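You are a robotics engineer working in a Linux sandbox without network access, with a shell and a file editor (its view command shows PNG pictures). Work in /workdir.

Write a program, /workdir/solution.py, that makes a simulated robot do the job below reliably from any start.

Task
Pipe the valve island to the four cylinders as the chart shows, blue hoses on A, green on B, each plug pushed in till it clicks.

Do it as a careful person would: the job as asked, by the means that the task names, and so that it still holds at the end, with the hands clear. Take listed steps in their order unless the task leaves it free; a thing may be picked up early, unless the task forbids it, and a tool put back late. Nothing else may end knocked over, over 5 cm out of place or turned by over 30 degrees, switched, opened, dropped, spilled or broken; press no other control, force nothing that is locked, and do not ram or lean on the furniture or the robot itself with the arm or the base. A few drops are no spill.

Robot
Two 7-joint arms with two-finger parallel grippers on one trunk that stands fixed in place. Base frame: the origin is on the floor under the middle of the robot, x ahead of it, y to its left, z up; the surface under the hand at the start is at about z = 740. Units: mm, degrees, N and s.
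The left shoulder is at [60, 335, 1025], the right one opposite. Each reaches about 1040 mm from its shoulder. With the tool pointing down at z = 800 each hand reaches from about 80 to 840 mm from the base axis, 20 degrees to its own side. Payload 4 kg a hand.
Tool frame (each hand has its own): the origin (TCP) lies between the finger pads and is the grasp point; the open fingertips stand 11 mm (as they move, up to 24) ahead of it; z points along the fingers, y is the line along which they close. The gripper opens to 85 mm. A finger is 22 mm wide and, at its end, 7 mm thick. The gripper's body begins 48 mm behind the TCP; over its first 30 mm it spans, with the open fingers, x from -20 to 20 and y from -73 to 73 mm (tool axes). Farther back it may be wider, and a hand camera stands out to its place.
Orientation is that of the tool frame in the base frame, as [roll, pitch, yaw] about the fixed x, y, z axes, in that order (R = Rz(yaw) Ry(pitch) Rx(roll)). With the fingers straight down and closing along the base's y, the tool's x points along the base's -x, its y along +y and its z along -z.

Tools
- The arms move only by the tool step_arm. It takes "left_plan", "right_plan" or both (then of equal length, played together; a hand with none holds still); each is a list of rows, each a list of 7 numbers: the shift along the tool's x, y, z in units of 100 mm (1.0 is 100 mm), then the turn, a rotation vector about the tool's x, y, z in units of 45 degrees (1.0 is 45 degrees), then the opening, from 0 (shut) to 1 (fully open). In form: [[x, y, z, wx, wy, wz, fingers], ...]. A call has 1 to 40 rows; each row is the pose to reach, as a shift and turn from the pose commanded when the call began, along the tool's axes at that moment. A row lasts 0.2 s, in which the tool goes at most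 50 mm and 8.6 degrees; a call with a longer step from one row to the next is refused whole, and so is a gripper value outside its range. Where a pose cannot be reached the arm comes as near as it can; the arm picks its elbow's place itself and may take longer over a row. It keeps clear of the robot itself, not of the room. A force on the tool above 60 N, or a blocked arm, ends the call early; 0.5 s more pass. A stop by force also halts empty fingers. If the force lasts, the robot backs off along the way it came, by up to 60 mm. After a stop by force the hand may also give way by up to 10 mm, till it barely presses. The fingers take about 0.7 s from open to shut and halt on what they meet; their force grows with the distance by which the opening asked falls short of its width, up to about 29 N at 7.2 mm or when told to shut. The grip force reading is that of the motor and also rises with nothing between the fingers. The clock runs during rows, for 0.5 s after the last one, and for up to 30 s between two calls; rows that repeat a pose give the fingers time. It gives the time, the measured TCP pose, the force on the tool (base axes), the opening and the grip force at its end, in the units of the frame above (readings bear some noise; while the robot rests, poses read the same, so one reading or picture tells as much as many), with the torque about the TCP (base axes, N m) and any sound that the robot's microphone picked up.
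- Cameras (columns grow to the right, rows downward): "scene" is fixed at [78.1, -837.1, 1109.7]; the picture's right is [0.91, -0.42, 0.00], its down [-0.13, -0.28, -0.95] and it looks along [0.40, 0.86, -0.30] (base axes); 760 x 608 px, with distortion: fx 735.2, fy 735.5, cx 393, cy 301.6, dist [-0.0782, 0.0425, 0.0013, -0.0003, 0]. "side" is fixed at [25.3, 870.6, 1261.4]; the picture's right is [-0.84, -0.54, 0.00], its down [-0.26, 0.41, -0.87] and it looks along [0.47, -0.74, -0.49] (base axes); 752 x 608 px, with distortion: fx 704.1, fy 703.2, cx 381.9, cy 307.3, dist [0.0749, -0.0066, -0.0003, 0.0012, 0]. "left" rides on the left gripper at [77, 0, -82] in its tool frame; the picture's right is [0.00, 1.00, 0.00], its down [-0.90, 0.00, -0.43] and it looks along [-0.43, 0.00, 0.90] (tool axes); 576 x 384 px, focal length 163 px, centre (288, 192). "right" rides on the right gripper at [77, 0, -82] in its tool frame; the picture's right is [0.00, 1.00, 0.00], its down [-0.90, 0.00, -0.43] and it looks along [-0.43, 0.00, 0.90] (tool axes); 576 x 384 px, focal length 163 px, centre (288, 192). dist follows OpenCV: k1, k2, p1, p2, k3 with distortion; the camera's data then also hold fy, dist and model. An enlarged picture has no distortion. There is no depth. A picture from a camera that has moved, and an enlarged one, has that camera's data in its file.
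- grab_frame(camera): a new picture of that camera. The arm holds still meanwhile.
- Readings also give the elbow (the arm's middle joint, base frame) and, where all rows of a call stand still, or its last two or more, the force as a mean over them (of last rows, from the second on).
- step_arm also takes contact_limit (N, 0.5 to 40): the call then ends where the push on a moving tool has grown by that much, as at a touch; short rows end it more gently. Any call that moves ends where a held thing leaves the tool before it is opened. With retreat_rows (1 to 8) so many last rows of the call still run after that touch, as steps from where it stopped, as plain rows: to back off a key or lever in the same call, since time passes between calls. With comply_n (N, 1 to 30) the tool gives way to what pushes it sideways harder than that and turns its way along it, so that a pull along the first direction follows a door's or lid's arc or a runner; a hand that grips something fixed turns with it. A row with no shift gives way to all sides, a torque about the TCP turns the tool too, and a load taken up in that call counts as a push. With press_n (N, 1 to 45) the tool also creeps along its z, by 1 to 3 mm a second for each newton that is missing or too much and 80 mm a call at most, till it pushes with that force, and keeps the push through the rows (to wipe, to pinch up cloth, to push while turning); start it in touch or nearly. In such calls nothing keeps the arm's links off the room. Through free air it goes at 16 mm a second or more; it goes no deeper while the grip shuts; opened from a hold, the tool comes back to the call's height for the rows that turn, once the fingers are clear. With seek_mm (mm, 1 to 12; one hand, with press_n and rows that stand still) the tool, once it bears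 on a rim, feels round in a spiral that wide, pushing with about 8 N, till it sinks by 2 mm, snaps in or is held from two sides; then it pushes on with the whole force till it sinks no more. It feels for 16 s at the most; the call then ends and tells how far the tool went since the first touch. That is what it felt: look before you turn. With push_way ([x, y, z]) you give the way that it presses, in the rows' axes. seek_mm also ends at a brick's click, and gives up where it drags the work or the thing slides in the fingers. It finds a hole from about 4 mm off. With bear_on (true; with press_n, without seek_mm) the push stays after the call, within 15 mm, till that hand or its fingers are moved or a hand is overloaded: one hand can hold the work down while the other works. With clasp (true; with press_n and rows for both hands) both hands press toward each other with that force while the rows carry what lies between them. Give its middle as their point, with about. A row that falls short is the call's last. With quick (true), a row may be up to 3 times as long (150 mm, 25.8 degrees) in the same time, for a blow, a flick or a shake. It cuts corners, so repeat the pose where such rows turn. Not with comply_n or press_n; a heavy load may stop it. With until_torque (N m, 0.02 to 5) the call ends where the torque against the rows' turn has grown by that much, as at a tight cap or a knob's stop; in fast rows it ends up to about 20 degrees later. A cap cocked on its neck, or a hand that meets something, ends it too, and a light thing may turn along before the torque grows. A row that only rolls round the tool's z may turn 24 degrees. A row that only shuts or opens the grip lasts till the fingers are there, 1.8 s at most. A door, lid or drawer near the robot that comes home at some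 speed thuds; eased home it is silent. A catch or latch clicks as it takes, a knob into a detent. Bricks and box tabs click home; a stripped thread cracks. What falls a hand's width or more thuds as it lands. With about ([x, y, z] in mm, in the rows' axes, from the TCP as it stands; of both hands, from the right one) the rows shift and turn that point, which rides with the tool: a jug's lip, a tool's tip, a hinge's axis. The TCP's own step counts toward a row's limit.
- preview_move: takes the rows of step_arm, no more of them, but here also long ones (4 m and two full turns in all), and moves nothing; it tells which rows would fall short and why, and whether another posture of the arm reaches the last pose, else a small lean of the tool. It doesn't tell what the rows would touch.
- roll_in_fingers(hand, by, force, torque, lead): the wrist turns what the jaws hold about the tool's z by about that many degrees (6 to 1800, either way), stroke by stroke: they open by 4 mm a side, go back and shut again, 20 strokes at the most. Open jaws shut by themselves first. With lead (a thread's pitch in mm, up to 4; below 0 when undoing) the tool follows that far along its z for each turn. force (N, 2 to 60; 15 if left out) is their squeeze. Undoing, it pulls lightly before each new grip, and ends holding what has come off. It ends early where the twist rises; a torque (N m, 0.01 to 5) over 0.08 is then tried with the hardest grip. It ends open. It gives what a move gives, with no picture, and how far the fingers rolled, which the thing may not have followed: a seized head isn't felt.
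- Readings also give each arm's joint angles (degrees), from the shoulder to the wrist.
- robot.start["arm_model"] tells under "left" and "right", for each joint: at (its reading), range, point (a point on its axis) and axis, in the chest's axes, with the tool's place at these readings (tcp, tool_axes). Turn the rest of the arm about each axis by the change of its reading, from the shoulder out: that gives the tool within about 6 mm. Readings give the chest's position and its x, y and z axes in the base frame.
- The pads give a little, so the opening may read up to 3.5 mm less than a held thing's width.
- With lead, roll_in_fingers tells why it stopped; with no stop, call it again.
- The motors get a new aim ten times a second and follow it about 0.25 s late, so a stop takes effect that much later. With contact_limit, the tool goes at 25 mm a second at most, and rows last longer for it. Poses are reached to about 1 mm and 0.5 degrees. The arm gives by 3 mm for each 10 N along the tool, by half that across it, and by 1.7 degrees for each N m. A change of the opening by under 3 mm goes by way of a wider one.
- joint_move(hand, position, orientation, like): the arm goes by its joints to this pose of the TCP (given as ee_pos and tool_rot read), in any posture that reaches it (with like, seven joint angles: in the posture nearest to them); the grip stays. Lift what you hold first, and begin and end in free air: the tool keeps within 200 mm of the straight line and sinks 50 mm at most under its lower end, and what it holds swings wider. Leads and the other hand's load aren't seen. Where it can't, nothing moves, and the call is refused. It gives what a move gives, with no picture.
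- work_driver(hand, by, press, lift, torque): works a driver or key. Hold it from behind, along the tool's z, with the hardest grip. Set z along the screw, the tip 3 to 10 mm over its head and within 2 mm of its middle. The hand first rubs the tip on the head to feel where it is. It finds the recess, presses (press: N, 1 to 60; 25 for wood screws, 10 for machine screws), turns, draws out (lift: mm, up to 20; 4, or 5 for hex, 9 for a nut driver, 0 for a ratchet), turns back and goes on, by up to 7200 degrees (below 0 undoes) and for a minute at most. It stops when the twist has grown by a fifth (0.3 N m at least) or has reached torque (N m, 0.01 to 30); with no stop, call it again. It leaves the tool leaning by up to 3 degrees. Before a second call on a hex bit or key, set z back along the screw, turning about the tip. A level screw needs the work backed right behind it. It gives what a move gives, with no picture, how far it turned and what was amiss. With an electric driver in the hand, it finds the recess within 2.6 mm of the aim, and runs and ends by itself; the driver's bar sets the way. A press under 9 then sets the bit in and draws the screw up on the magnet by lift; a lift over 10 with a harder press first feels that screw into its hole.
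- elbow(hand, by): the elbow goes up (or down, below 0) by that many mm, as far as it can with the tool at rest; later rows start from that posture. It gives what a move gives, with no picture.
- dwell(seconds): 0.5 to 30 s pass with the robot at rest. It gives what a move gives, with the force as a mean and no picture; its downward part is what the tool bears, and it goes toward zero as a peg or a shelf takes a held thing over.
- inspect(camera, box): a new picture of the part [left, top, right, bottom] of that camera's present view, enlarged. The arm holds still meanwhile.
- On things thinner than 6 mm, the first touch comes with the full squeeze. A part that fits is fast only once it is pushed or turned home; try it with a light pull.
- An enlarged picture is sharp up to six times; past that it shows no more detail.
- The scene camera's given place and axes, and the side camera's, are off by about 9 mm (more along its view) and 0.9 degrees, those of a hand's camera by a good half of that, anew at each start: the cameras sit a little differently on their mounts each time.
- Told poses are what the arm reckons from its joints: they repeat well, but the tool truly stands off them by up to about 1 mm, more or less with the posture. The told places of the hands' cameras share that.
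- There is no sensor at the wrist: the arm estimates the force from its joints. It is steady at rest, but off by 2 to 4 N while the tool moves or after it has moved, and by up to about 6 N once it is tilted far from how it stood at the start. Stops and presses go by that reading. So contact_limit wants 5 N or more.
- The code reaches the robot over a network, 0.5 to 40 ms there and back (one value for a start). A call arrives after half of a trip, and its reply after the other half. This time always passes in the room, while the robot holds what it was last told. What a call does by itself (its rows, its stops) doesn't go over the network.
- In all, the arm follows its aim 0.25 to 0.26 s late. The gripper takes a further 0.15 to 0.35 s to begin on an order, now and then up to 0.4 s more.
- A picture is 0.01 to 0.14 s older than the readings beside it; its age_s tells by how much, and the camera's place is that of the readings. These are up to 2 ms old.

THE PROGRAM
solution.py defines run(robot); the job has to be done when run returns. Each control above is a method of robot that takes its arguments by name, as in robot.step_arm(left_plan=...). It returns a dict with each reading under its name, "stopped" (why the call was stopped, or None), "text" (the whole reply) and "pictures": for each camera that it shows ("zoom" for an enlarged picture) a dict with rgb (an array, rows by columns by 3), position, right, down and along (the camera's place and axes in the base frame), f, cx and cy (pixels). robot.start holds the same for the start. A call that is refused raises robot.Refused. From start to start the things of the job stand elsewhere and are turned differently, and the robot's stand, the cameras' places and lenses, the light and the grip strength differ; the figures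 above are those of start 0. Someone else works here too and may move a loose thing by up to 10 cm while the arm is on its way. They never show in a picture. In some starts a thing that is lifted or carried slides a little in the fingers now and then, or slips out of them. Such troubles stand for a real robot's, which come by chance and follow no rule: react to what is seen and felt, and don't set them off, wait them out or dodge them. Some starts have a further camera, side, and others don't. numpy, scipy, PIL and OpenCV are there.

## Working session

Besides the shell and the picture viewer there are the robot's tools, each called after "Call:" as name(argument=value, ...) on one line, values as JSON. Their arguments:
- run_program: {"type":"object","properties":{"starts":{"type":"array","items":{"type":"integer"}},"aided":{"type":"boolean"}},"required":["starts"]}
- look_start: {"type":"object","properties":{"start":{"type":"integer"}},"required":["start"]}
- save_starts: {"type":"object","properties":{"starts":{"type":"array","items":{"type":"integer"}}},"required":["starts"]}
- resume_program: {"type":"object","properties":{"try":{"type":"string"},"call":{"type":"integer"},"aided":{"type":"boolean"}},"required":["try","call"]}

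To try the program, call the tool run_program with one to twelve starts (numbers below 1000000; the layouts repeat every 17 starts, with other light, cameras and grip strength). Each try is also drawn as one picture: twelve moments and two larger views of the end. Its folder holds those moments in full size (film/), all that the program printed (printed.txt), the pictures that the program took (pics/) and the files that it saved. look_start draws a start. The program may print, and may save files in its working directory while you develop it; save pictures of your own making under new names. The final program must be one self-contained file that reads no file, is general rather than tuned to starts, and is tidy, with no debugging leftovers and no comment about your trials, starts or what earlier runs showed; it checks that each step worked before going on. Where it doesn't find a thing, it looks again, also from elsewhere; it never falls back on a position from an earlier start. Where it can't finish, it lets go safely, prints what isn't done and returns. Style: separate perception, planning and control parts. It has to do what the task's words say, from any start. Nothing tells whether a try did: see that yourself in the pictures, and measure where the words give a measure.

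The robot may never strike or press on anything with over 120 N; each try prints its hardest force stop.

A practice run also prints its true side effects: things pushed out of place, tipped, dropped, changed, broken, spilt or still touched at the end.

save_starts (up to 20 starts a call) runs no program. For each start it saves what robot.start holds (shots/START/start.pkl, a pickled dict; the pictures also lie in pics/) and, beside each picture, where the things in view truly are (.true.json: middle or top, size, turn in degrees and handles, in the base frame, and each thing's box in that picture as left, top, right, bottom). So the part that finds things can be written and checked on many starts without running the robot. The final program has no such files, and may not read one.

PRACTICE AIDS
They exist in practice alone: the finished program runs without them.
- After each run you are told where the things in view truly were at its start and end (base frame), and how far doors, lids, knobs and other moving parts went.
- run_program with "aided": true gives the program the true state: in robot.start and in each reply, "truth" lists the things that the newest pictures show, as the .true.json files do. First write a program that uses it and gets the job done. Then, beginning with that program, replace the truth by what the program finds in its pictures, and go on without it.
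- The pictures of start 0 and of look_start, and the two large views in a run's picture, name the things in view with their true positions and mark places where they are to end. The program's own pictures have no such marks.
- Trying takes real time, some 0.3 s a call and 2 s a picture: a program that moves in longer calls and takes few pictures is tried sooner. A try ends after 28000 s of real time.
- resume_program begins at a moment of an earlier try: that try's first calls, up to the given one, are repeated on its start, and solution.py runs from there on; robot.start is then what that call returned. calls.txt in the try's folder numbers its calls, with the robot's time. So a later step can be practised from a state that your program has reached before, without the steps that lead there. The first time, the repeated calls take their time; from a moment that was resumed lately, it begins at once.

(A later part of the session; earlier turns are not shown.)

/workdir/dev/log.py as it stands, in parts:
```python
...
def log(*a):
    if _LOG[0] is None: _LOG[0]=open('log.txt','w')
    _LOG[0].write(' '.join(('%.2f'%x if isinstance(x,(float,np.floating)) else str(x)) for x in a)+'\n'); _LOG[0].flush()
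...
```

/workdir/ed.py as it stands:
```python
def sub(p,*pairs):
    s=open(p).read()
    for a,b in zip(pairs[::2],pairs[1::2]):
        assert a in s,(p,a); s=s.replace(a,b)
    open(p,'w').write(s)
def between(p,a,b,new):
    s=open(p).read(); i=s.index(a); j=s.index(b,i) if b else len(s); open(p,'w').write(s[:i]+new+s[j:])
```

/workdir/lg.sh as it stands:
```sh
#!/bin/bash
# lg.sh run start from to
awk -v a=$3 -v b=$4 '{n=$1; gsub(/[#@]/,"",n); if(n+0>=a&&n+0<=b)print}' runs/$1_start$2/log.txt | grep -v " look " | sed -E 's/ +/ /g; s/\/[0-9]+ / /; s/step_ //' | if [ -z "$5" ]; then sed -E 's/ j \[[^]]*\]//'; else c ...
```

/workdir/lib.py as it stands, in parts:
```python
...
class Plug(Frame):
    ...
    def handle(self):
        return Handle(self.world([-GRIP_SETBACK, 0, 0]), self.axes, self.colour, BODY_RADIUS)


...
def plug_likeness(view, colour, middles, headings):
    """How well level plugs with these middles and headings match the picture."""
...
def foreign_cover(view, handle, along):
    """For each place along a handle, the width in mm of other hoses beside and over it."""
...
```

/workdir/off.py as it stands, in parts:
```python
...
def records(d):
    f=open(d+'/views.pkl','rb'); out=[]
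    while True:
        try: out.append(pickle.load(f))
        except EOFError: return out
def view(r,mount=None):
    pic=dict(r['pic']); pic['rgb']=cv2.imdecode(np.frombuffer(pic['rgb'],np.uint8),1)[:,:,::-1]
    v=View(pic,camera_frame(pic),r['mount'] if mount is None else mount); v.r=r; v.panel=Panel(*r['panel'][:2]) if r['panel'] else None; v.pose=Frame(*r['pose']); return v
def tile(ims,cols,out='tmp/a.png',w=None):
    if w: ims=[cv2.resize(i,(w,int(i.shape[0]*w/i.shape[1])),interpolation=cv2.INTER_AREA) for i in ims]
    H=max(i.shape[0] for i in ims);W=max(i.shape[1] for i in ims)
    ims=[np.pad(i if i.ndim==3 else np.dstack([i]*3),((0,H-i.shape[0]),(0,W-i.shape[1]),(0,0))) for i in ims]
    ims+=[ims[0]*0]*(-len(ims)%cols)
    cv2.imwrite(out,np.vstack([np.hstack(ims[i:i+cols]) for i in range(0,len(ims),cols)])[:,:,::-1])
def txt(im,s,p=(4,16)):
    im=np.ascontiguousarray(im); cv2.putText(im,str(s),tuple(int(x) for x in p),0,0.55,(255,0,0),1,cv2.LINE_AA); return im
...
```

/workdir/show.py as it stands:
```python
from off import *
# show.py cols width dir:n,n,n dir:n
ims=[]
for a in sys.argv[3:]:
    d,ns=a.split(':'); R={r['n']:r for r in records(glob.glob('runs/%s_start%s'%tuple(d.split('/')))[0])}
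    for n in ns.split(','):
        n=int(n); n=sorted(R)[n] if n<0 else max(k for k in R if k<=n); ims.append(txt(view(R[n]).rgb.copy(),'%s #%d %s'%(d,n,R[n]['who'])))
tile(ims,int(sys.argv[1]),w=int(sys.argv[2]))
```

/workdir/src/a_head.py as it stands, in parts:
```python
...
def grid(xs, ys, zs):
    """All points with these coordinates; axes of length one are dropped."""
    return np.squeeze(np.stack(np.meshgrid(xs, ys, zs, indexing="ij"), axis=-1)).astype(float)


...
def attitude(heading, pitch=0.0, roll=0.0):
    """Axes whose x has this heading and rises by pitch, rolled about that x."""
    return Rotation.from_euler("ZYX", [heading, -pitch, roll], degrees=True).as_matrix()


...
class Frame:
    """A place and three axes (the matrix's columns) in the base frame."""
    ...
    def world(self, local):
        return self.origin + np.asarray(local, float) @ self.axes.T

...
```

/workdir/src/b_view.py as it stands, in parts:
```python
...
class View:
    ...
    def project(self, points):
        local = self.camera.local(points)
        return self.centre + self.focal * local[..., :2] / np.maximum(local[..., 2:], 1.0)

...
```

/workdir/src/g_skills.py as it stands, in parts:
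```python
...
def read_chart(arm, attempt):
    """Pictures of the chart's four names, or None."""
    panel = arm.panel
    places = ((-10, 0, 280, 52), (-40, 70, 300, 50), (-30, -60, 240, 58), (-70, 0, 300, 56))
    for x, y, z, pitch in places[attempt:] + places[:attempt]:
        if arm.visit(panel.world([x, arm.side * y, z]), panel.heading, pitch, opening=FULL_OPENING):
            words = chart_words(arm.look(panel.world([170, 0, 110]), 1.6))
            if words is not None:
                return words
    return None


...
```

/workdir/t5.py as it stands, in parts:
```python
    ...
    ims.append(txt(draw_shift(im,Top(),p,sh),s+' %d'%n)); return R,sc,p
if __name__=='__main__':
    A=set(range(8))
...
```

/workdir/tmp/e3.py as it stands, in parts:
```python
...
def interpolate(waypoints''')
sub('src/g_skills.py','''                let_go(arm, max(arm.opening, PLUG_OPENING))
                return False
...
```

View /workdir/tmp/a.png

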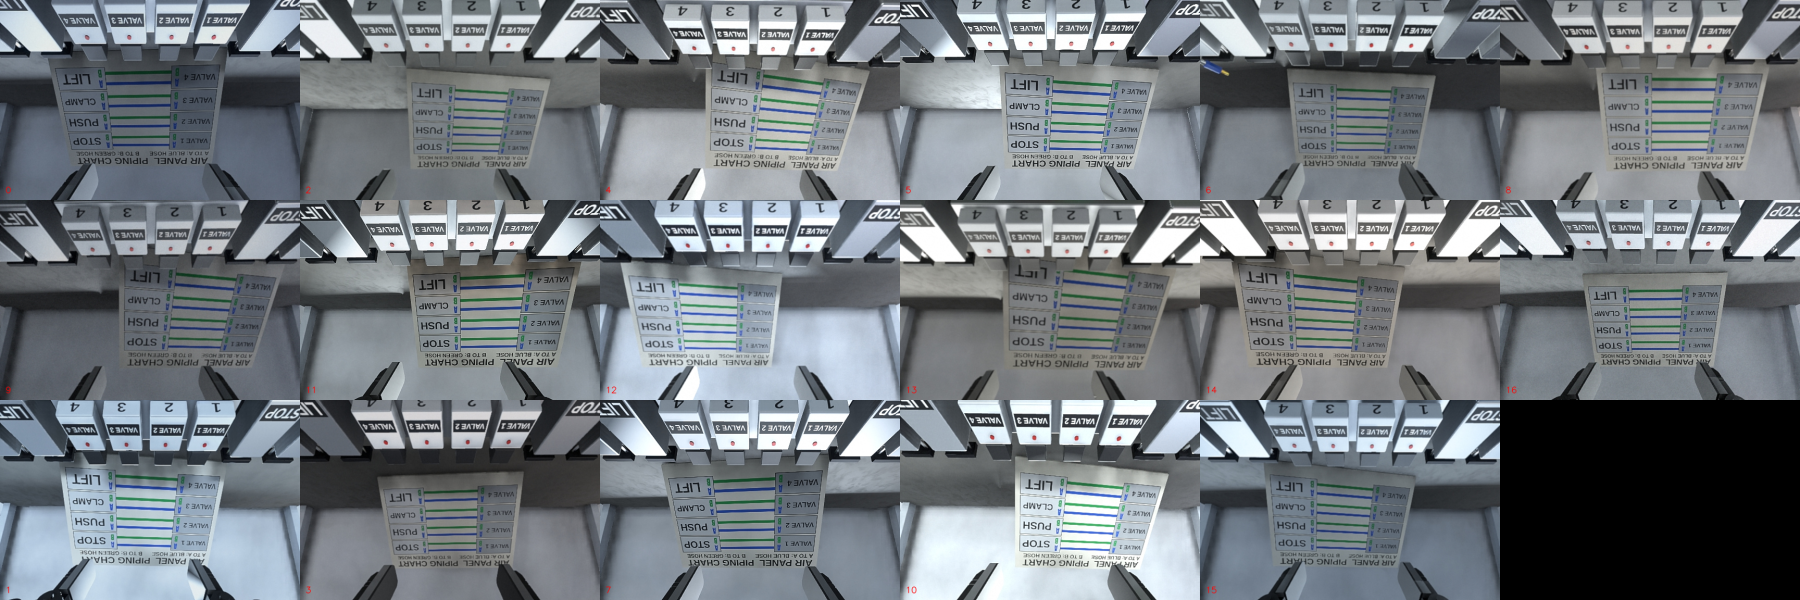

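```bash
cd /workdir; python3 - <<'E'
from ed import *
sub('src/g_skills.py','((-10, 0, 280, 52), (-40, 70, 300, 50), (-30, -60, 240, 58), (-70, 0, 300, 56))','((40, 0, 335, 42), (70, 70, 350, 40), (20, -60, 320, 45), (-10, 0, 280, 52))')
E
./lg.sh 016 65 180 200 | cut -c1-160; grep '^@' runs/016_start65/log.txt | grep -v look_over | awk -F'[@ ]' '$2>=436 && $2<=580' | cut -c1-130; grep -n 'check_ports' runs/016_start65/log.txt | grep @ | cut -c1-120; grep -n "pop\|thud" runs/016_start65/log.txt | cut -c1-60;  python3 show.py 3 600 016/65:65,177,201,285,441,447
```

```text
 #180 l t266 [503.3 -29. 781.9] [180 0 84] F [-0.3 0.5 0.8] g 21.20 
 #181 l t268 [503.3 -28.5 765.7] [180 0 84] F [0.6 2.3 0.9] g 21.20 
 #182 l t269 [503.1 -28.9 765.5] [-180 0 84] F [-0.2 1. -0.1] g 15.10 
@182 take True (15.10,[-0.1 -0.1 -0.5],in 0,roll -0 pitch -0)
@183 take_plug g<-3.5 0.0 18.6 h180.0 p-0.0> 
 #184 l t272 [502.6 -28.5 831.5] [-180 0 84] F [ 2.5 -0.1 -1.1] g 15.10 
 #185 l t276 [637.3 15.7 804.2] [-180 0 -180] F [ 0.4 -0.6 -2. ] g 15.10 
 #186 l t278 [642.2 16.9 805.1] [ 180 0 -180] F [ 0.7 1.7 -0.8] g 15.10 
@187 line_up (g<-3.6 0.1 18.4 h-179.5 p-1.1>,<0.2 74.6 46.2 h0.1 p0.0>) (g<-3.5 0.0 18.6 h180.0 p-0.0>,5)
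 #188 l t279 [651.6 15.2 805.2] [ 180 -1 -179] F [0.8 1.2 0.3] g 15.10 
 #189 l t281 [659.4 15.6 805.1] [ 180 -1 -179] F [-2.9 2.2 1.2] g 15.10 
@189 enter True 
 #190 l t283 [668.7 15.9 805.1] [ 180 -2 -180] F [-1.2 2.4 0.5] g 15.10 snap stopped in row 8 (left hand): CONTACT
 #191 l t284 [667.4 15.7 804.8] [-180 0 -180] F [ 8.8 -1.6 -6. ] g 15.10 
 #192 l t285 [667.5 15.6 805. ] [-180 -1 -179] F [ 4.3 0.4 -2.8] g 15.10 
@192 push_home True 
 #193 l t291 [666.6 16.4 805.5] [-180 -1 -180] F [1.2 2.3 0.1] g 19.60 
 #194 l t295 [667.9 16.5 900.9] [-180 -1 -180] F [ 1.9 2. -0.4] g 19.60 
@194 seat True 5
 #196 l t298 [ 602. 161.1 1078.6] [-180 0 -180] F [ 0.7 0.2 -1. ] g 20.70 thud 
@197 look_over #197 
@197 free_ends ((-15.27,g<-156.9 367.3 6.5 h84.4 p0.0>)) 
@197 choose_end (g<-156.9 367.3 6.5 h84.4 p0.0>,True) 
 #199 l t303 [533.8 386.3 867.6] [-180 0 -96] F [1.5 1. 0.6] g 20.70 
@436 push_home True 
@438 seat True 12
@441 choose_start (None,None) 
@444 choose_start (None,None) 
@447 choose_start (None,None) 
@453 choose_start (None,None) 
@456 choose_start (None,None) 
@462 choose_start (None,None) 
@465 choose_start (g?<72.1 212.4 4.0 h48.8 p0.0>,11) 
@465 plan_shift None 
@485 choose_start (g<-81.7 176.8 6.5 h137.2 p0.0>,11) 
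@488 examine (None,#488) 
@491 choose_start (None,None) 
@511 choose_start (g?<-109.8 -178.5 4.0 h-98.3 p-0.0>,13) 
@511 plan_shift Shift(g<-82.4 171.8 6.5 h133.0 p0.0> r8 -> <-203.0 159.2 9.0 h148.0 p0.0>) 
@514 examine (None,#514) 
@514 shift_hose False 
@514 plan_shift Shift(g<-82.4 171.8 6.5 h133.0 p0.0> r8 -> <-203.0 159.2 9.0 h148.0 p0.0>) 
@517 examine (None,#517) 
@517 shift_hose False 
@517 plan_shift Shift(g<-82.4 171.8 6.5 h133.0 p0.0> r8 -> <-203.0 159.2 9.0 h148.0 p0.0>) 
@520 examine (None,#520) 
@520 shift_hose False 
@523 choose_start (None,None) 
@526 choose_start (None,None) 
@529 choose_start (None,None) 
@532 choose_start (None,None) 
@535 choose_start (g?<74.1 209.7 4.0 h47.3 p0.0>,11) 
@535 plan_shift None 
@555 choose_start (g?<104.8 158.1 4.0 h12.6 p0.0>,11) 
@555 plan_shift None 
@558 choose_start (g<-80.3 179.3 6.5 h171.0 p0.0>,11) 
@565 examine (g<-80.5 180.4 12.5 h166.4 p-2.1>,#562) 
@570 take True (11.20,[ 0.4 -0.5 -1.1],in 0,roll 0 pitch -2)
@573 take_plug None 
@576 choose_start (None,None) 
310:@280 check_ports 0:0.46 1:0.49 2:1.13 3:0.23 4:0.55 5:1.35 6:0.82 7:0.94 
722:@620 check_ports 8:0.65 9:0.84 10:0.66 12:0.40 14:0.60 15:0.11 
730:@630 check_ports 0:0.56 1:0.59 2:1.25 3:0.38 4:0.76 5:1.52 6:1.02 7:1.18 
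820:@711 check_ports 11:None 
852:@746 check_ports 4:0.57 5:1.34 6:0.81 7:0.90 8:0.63 9:0.67 10:0.59 12:0.71 14:0.91 15:0.42 0:1.11 1:1.17 2:1.97 3:11
1024:@895 check_ports 8:0.54 9:0.67 10:0.50 11:0.51 12:0.31 13:0.84 14:0.51 15:0.01 
1358:@1175 check_ports 0:0.65 1:0.64 2:1.31 4:0.02 5:0.71 6:0.15 7:0.21 
1364:@1183 check_ports 8:0.58 9:0.64 10:0.53 11:0.56 12:0.38 13:0.74 14:0.54 15:0.08 
209:  #196 step_ l t298/336 [ 602.   161.1 1078.6] [-180    
813:  #702 step_ r t856/924 [616.3 -28.8 901.4] [-176   15  
```

View /workdir/tmp/a.png

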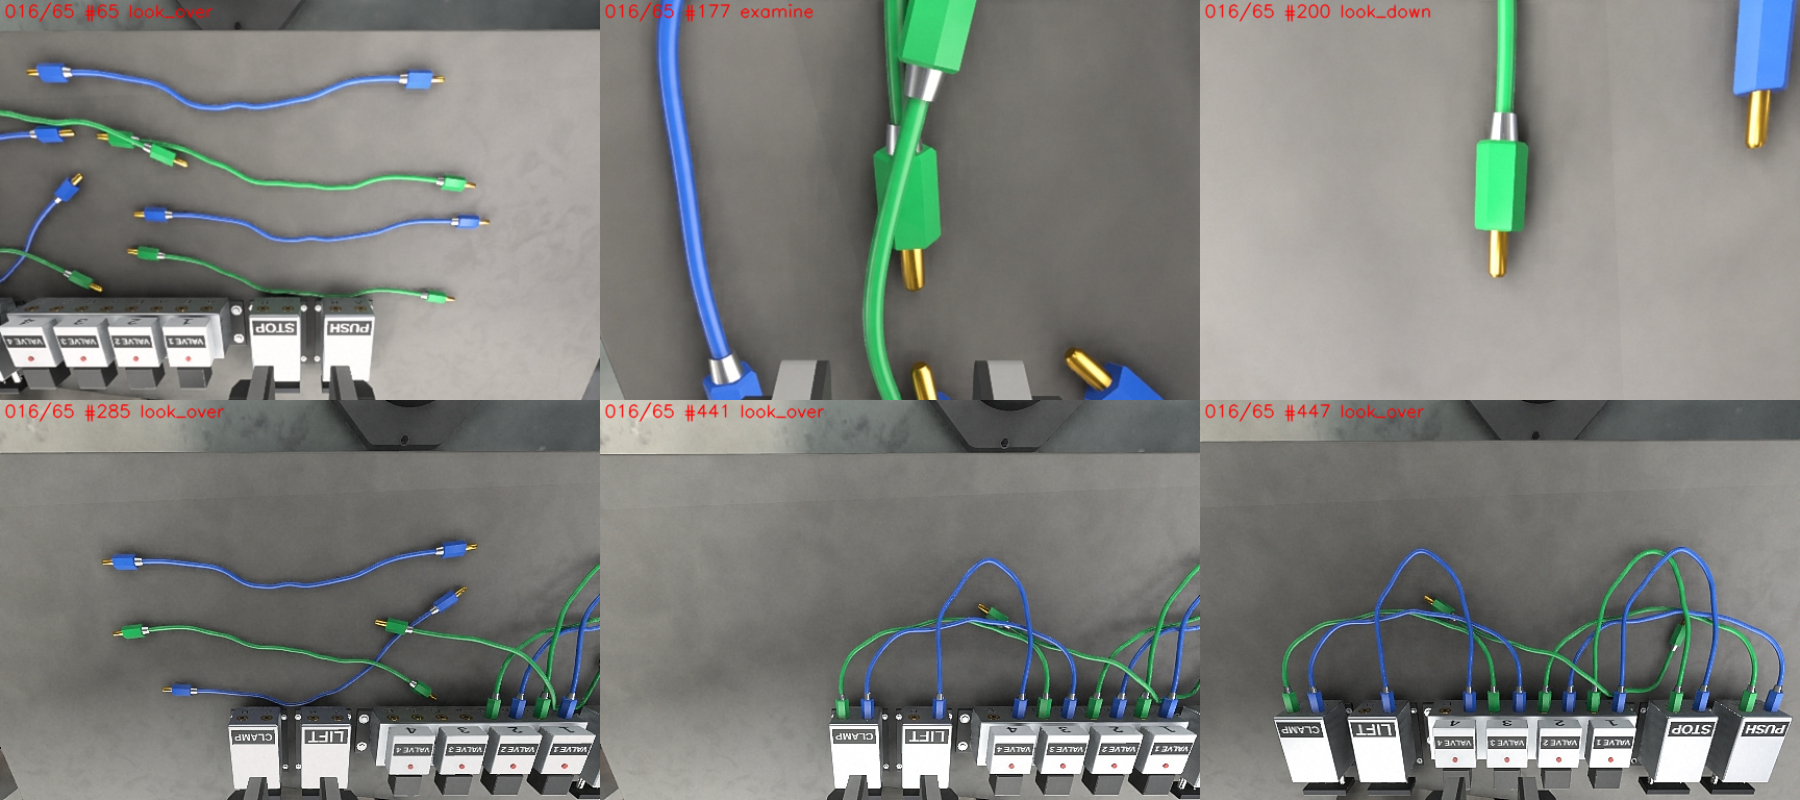

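```bash
cd /workdir; grep '^@' runs/016_start65/log.txt | grep -v 'look_over\|free_ends' | awk -F'[@ ]' '$2>=685 && $2<=1000' | cut -c1-140 | head -60; ./lg.sh 016 65 699 702 | cut -c1-170;  ./lg.sh 016 65 747 757 | cut -c1-170; python3 show.py 3 600 016/65:686,724,739,900,906,1100
```

```text
@685 examine (g<-82.5 181.8 6.5 h165.4 p-0.0>,#682) 
@690 take True (15.10,[ 0.  -0.6 -0.1],in 0,roll 0 pitch -0)
@691 take_plug g<-1.9 -0.0 18.2 h-180.0 p-0.0> 
@693 seat False 11
@694 plan_shift Shift(g<-79.6 181.1 6.5 h165.4 p-0.0> r8 -> <-133.5 270.1 9.0 h120.4 p0.0>) 
@711 check_ports 11:None 
@746 check_ports 4:0.57 5:1.34 6:0.81 7:0.90 8:0.63 9:0.67 10:0.59 12:0.71 14:0.91 15:0.42 0:1.11 1:1.17 2:1.97 3:11.80 
@750 take False (20.40,[  6.1  11.9 -82.7],in 0,roll 0 pitch -0)
@755 choose_start (None,None) 
@775 choose_start (None,None) 
@778 choose_start (None,None) 
@798 choose_start (None,None) 
@801 choose_start (None,None) 
@821 choose_start (None,None) 
@824 choose_start (g?<124.1 131.2 4.0 h9.2 p0.0>,11) 
@824 plan_shift Shift(g<-130.8 51.7 3.0 h53.5 p0.0> r3 -> <-212.2 -325.2 4.5 h91.0 p0.0>) 
@827 find_tube g<-123.1 46.1 3.0 h43.5 p0.0> 
@832 take True (3.20,[ 0.4  1.1 -0.3],in 0,roll 0 pitch -0)
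@836 shift_hose True 
@839 choose_start (g<-187.7 -127.3 6.5 h62.6 p0.0>,11) 
@845 examine (g<-187.6 -127.3 8.4 h59.6 p6.9>,#842) 
@851 take True (14.80,[ 0.5 -0.5  0.6],in -12,roll 0 pitch 7)
@852 take_plug g<-3.0 0.0 17.5 h180.0 p0.0> 
@856 line_up (g<-3.3 -0.6 17.3 h-179.9 p-1.0>,<-0.3 -104.9 45.6 h-0.0 p-0.0>) (g<-3.0 0.0 17.5 h180.0 p0.0>,11)
@858 enter True 
@861 push_home True 
@863 seat True 11
@866 choose_end (g<-202.6 -303.4 6.5 h-104.5 p0.0>,True) 
@872 examine (g<-202.8 -302.5 6.5 h-103.4 p0.0>,#869) 
@877 take True (13.60,[ 0.2  0.4 -0.1],in 0,roll 0 pitch 0)
@878 take_plug g<-3.7 0.0 18.2 h180.0 p-0.0> 
@882 line_up (g<-3.9 -0.8 18.0 h179.7 p-0.4>,<-0.2 -203.2 45.8 h-0.0 p-0.0>) (g<-3.7 0.0 18.2 h180.0 p-0.0>,13)
@884 enter True 
@887 push_home True 
@889 seat True 13
@895 check_ports 8:0.54 9:0.67 10:0.50 11:0.51 12:0.31 13:0.84 14:0.51 15:0.01 
@900 choose_end (g?<25.8 254.6 4.0 h-8.6 p-0.0>,False) 
@920 choose_end (g?<57.1 225.5 4.0 h-3.3 p-0.0>,False) 
@925 choose_end (g<-10.4 187.1 6.5 h3.7 p0.0>,True) 
@931 examine (g<-25.2 174.6 48.1 h-4.8 p8.6>,#928) 
@931 plan_shift None 
@934 choose_end (g?<25.7 257.4 4.0 h-3.9 p-0.0>,False) 
@954 choose_end (g?<61.2 213.2 4.0 h-7.9 p-0.0>,False) 
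@959 choose_end (g<-9.8 188.1 6.5 h3.6 p0.0>,True) 
@965 examine (g<-25.1 174.4 47.7 h-4.9 p9.7>,#962) 
@965 plan_shift None 
@968 choose_end (g?<26.5 273.2 4.0 h9.4 p0.0>,False) 
@988 choose_end (g?<61.1 211.0 4.0 h-9.9 p-0.0>,False) 
@993 choose_end (g<-9.5 188.7 6.5 h2.5 p0.0>,True) 
@999 examine (g<-25.2 174.7 47.8 h-4.7 p9.2>,#996) 
@999 plan_shift None 
 #699 r t847 [611. 45.1 811.1] [-175 15 -78] F [-0.6 4.9 -1.4] g 40.00 stopped in row 2 (right hand): CONTACT
 #700 r t850 [606.3 34.6 862.9] [-176 15 -78] F [ 0.6 3.1 -3.6] g 39.60 stopped in row 3 (right hand): CONTACT
 #701 r t853 [613.7 -4.6 836.7] [-176 16 -77] F [-1.6 8.4 -2.8] g 50.30 
 #702 r t856 [616.3 -28.8 901.4] [-176 15 -78] F [-0.5 -0.4 -1.6] g 50.30 pop 
 #747 r t877 [660. 164.8 929.4] [ 170 10 -180] F [-0.5 -1.2 -1. ] g 20.40 
 #748 r t880 [657.8 141.5 884.6] [ 174 6 -180] F [-0.9 -1.9 -0.8] g 20.40 
 #749 r t883 [656.5 128.3 851.9] [ 176 4 -180] F [-0.4 -1.1 -1.1] g 20.40 
 #750 r t886 [652.7 124.4 887.8] [ 176 4 -180] F [-0.5 -1.8 -1.1] g 20.40 
@750 take False (20.40,[ 6.1 11.9 -82.7],in 0,roll 0 pitch -0)
 #751 r t887 [652.6 124.4 887.8] [ 176 4 -180] F [-0.3 -1.6 -0.9] g 19.60 
 #752 r t888 [650.5 123.1 900.7] [ 176 4 -180] F [ 0.9 -0.4 -2.4] g 19.60 
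 #754 r t892 [ 603.2 -279.5 1080. ] [-180 0 180] F [-0.1 -1.1 -0.6] g 20.70 
@755 look_over #755 
@755 choose_start (None,None) 
 #756 preview short: row 1 (row 1: joint 4, 6 at its end (1 is at the shoulder); short by 208.0 mm and 1.0 degrees; no cle
 #757 preview short: row 1 (row 1: joint 4, 6 at its end (1 is at the shoulder); short by 211.0 mm and 7.0 degrees; no cle
```

View /workdir/tmp/a.png

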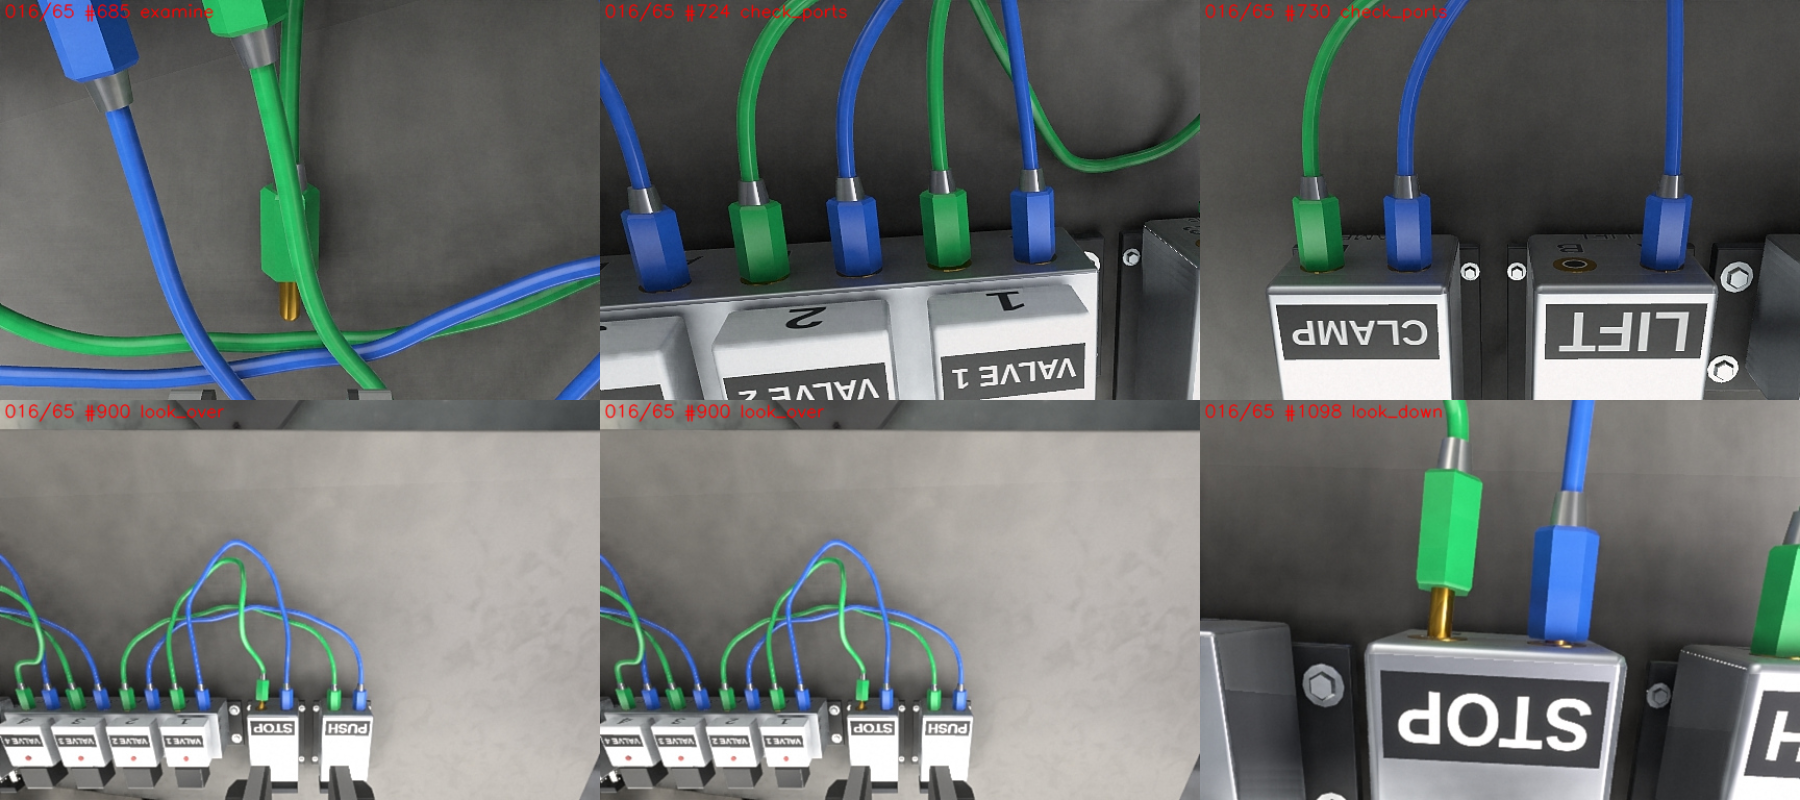

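```bash
cd /workdir; cat > t13.py <<'E'
from off import *
import re
from multiprocessing import Pool
def one(d):
    R={r['n']:r for r in records(d)}; out=[]; ex=None
    for l in open(d+'/log.txt'):
        m=re.match(r'@(\d+) examine \((\w)<(\S+) (\S+) (\S+) h(\S+) p(\S+)>,#(\d+)',l)
        if m: ex=m
        t=re.match(r'@(\d+) take (\w+) \((\S+?),.*in (\S+),roll',l)
        if t and ex and float(t[3])>9 and int(t[1])-int(ex[1])<12:
            v=view(R[int(ex[8])]); g=[float(x) for x in ex.groups()[2:7]]
            p=Plug(v.panel.world(g[:3]),attitude(g[3],g[4]),'blue' if ex[2]=='b' else 'green'); off=int(t[4])
            al=np.arange(-80.,81); c=foreign_cover(v,p.handle,al)
            px=v.project(Frame(p.handle.origin,attitude(p.heading)).world(grid(np.arange(70,-70,-.5),np.arange(30,-30,-.5),0))).astype(np.float32)
            out.append((d[5:].replace('_start','/')+'@'+t[1],off,c,cv2.remap(v.rgb,px[...,0],px[...,1],cv2.INTER_AREA),g[2])); ex=None
    return out
if __name__=='__main__':
    res=sum(Pool(4).map(one,sorted(glob.glob('runs/01[01346]_*'))),[]); pickle.dump(res,open('tmp/cover.pkl','wb'))
    al=np.arange(-80.,81); f=lambda r:min(r[2][(al-r[1])//36==e].sum() for e in(-1,0))
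    res.sort(key=f,reverse=True); print(len(res),[round(f(r)) for r in res[:50]]); ims=[]
    for r in res[:28]:
        im=r[3].copy(); cv2.rectangle(im,(25,140-2*r[1]-22),(95,140-2*r[1]+22),(255,255,0)); ims.append(txt(txt(im,r[0][1:],(0,14)),'%.0f z%.0f'%(f(r),r[4]),(0,275)))
    tile(ims,14)
E
python3 t13.py; python3 - <<'E'
from off import *
R={r['n']:r for r in records('runs/016_start65')}
for n in (441,444,447,453,755):
    v=view(R[n]); 
    g=grid(np.arange(-125,-85,1.),np.arange(-165,-115,1.),np.arange(-150,-90,5)).reshape(-1,3)
    s,b,t=plug_likeness(v,'green',v.panel.world(np.c_[g[:,:2],0*g[:,0]+6.5]),g[:,2]); i=s.argmax(); print(n,g[i],s[i].round(2),b[i].round(2),t[i].round(2))
E
```

```text
730 [318, 309, 308, 308, 305, 271, 270, 238, 187, 183, 179, 168, 165, 164, 153, 148, 131, 103, 72, 66, 54, 51, 49, 42, 28, 20, 14, 13, 11, 11, 5, 3, 0, 0, 0, 0, 0, 0, 0, 0, 0, 0, 0, 0, 0, 0, 0, 0, 0, 0]
441 [ -99. -117. -100.] 0.24 0.47 0.0
444 [-107. -116. -150.] 0.32 0.38 0.83
447 [-117. -116. -100.] 0.29 0.55 0.0
453 [-112. -117. -105.] 0.31 0.6 0.0
755 [-100. -117. -100.] 0.22 0.43 0.0
```

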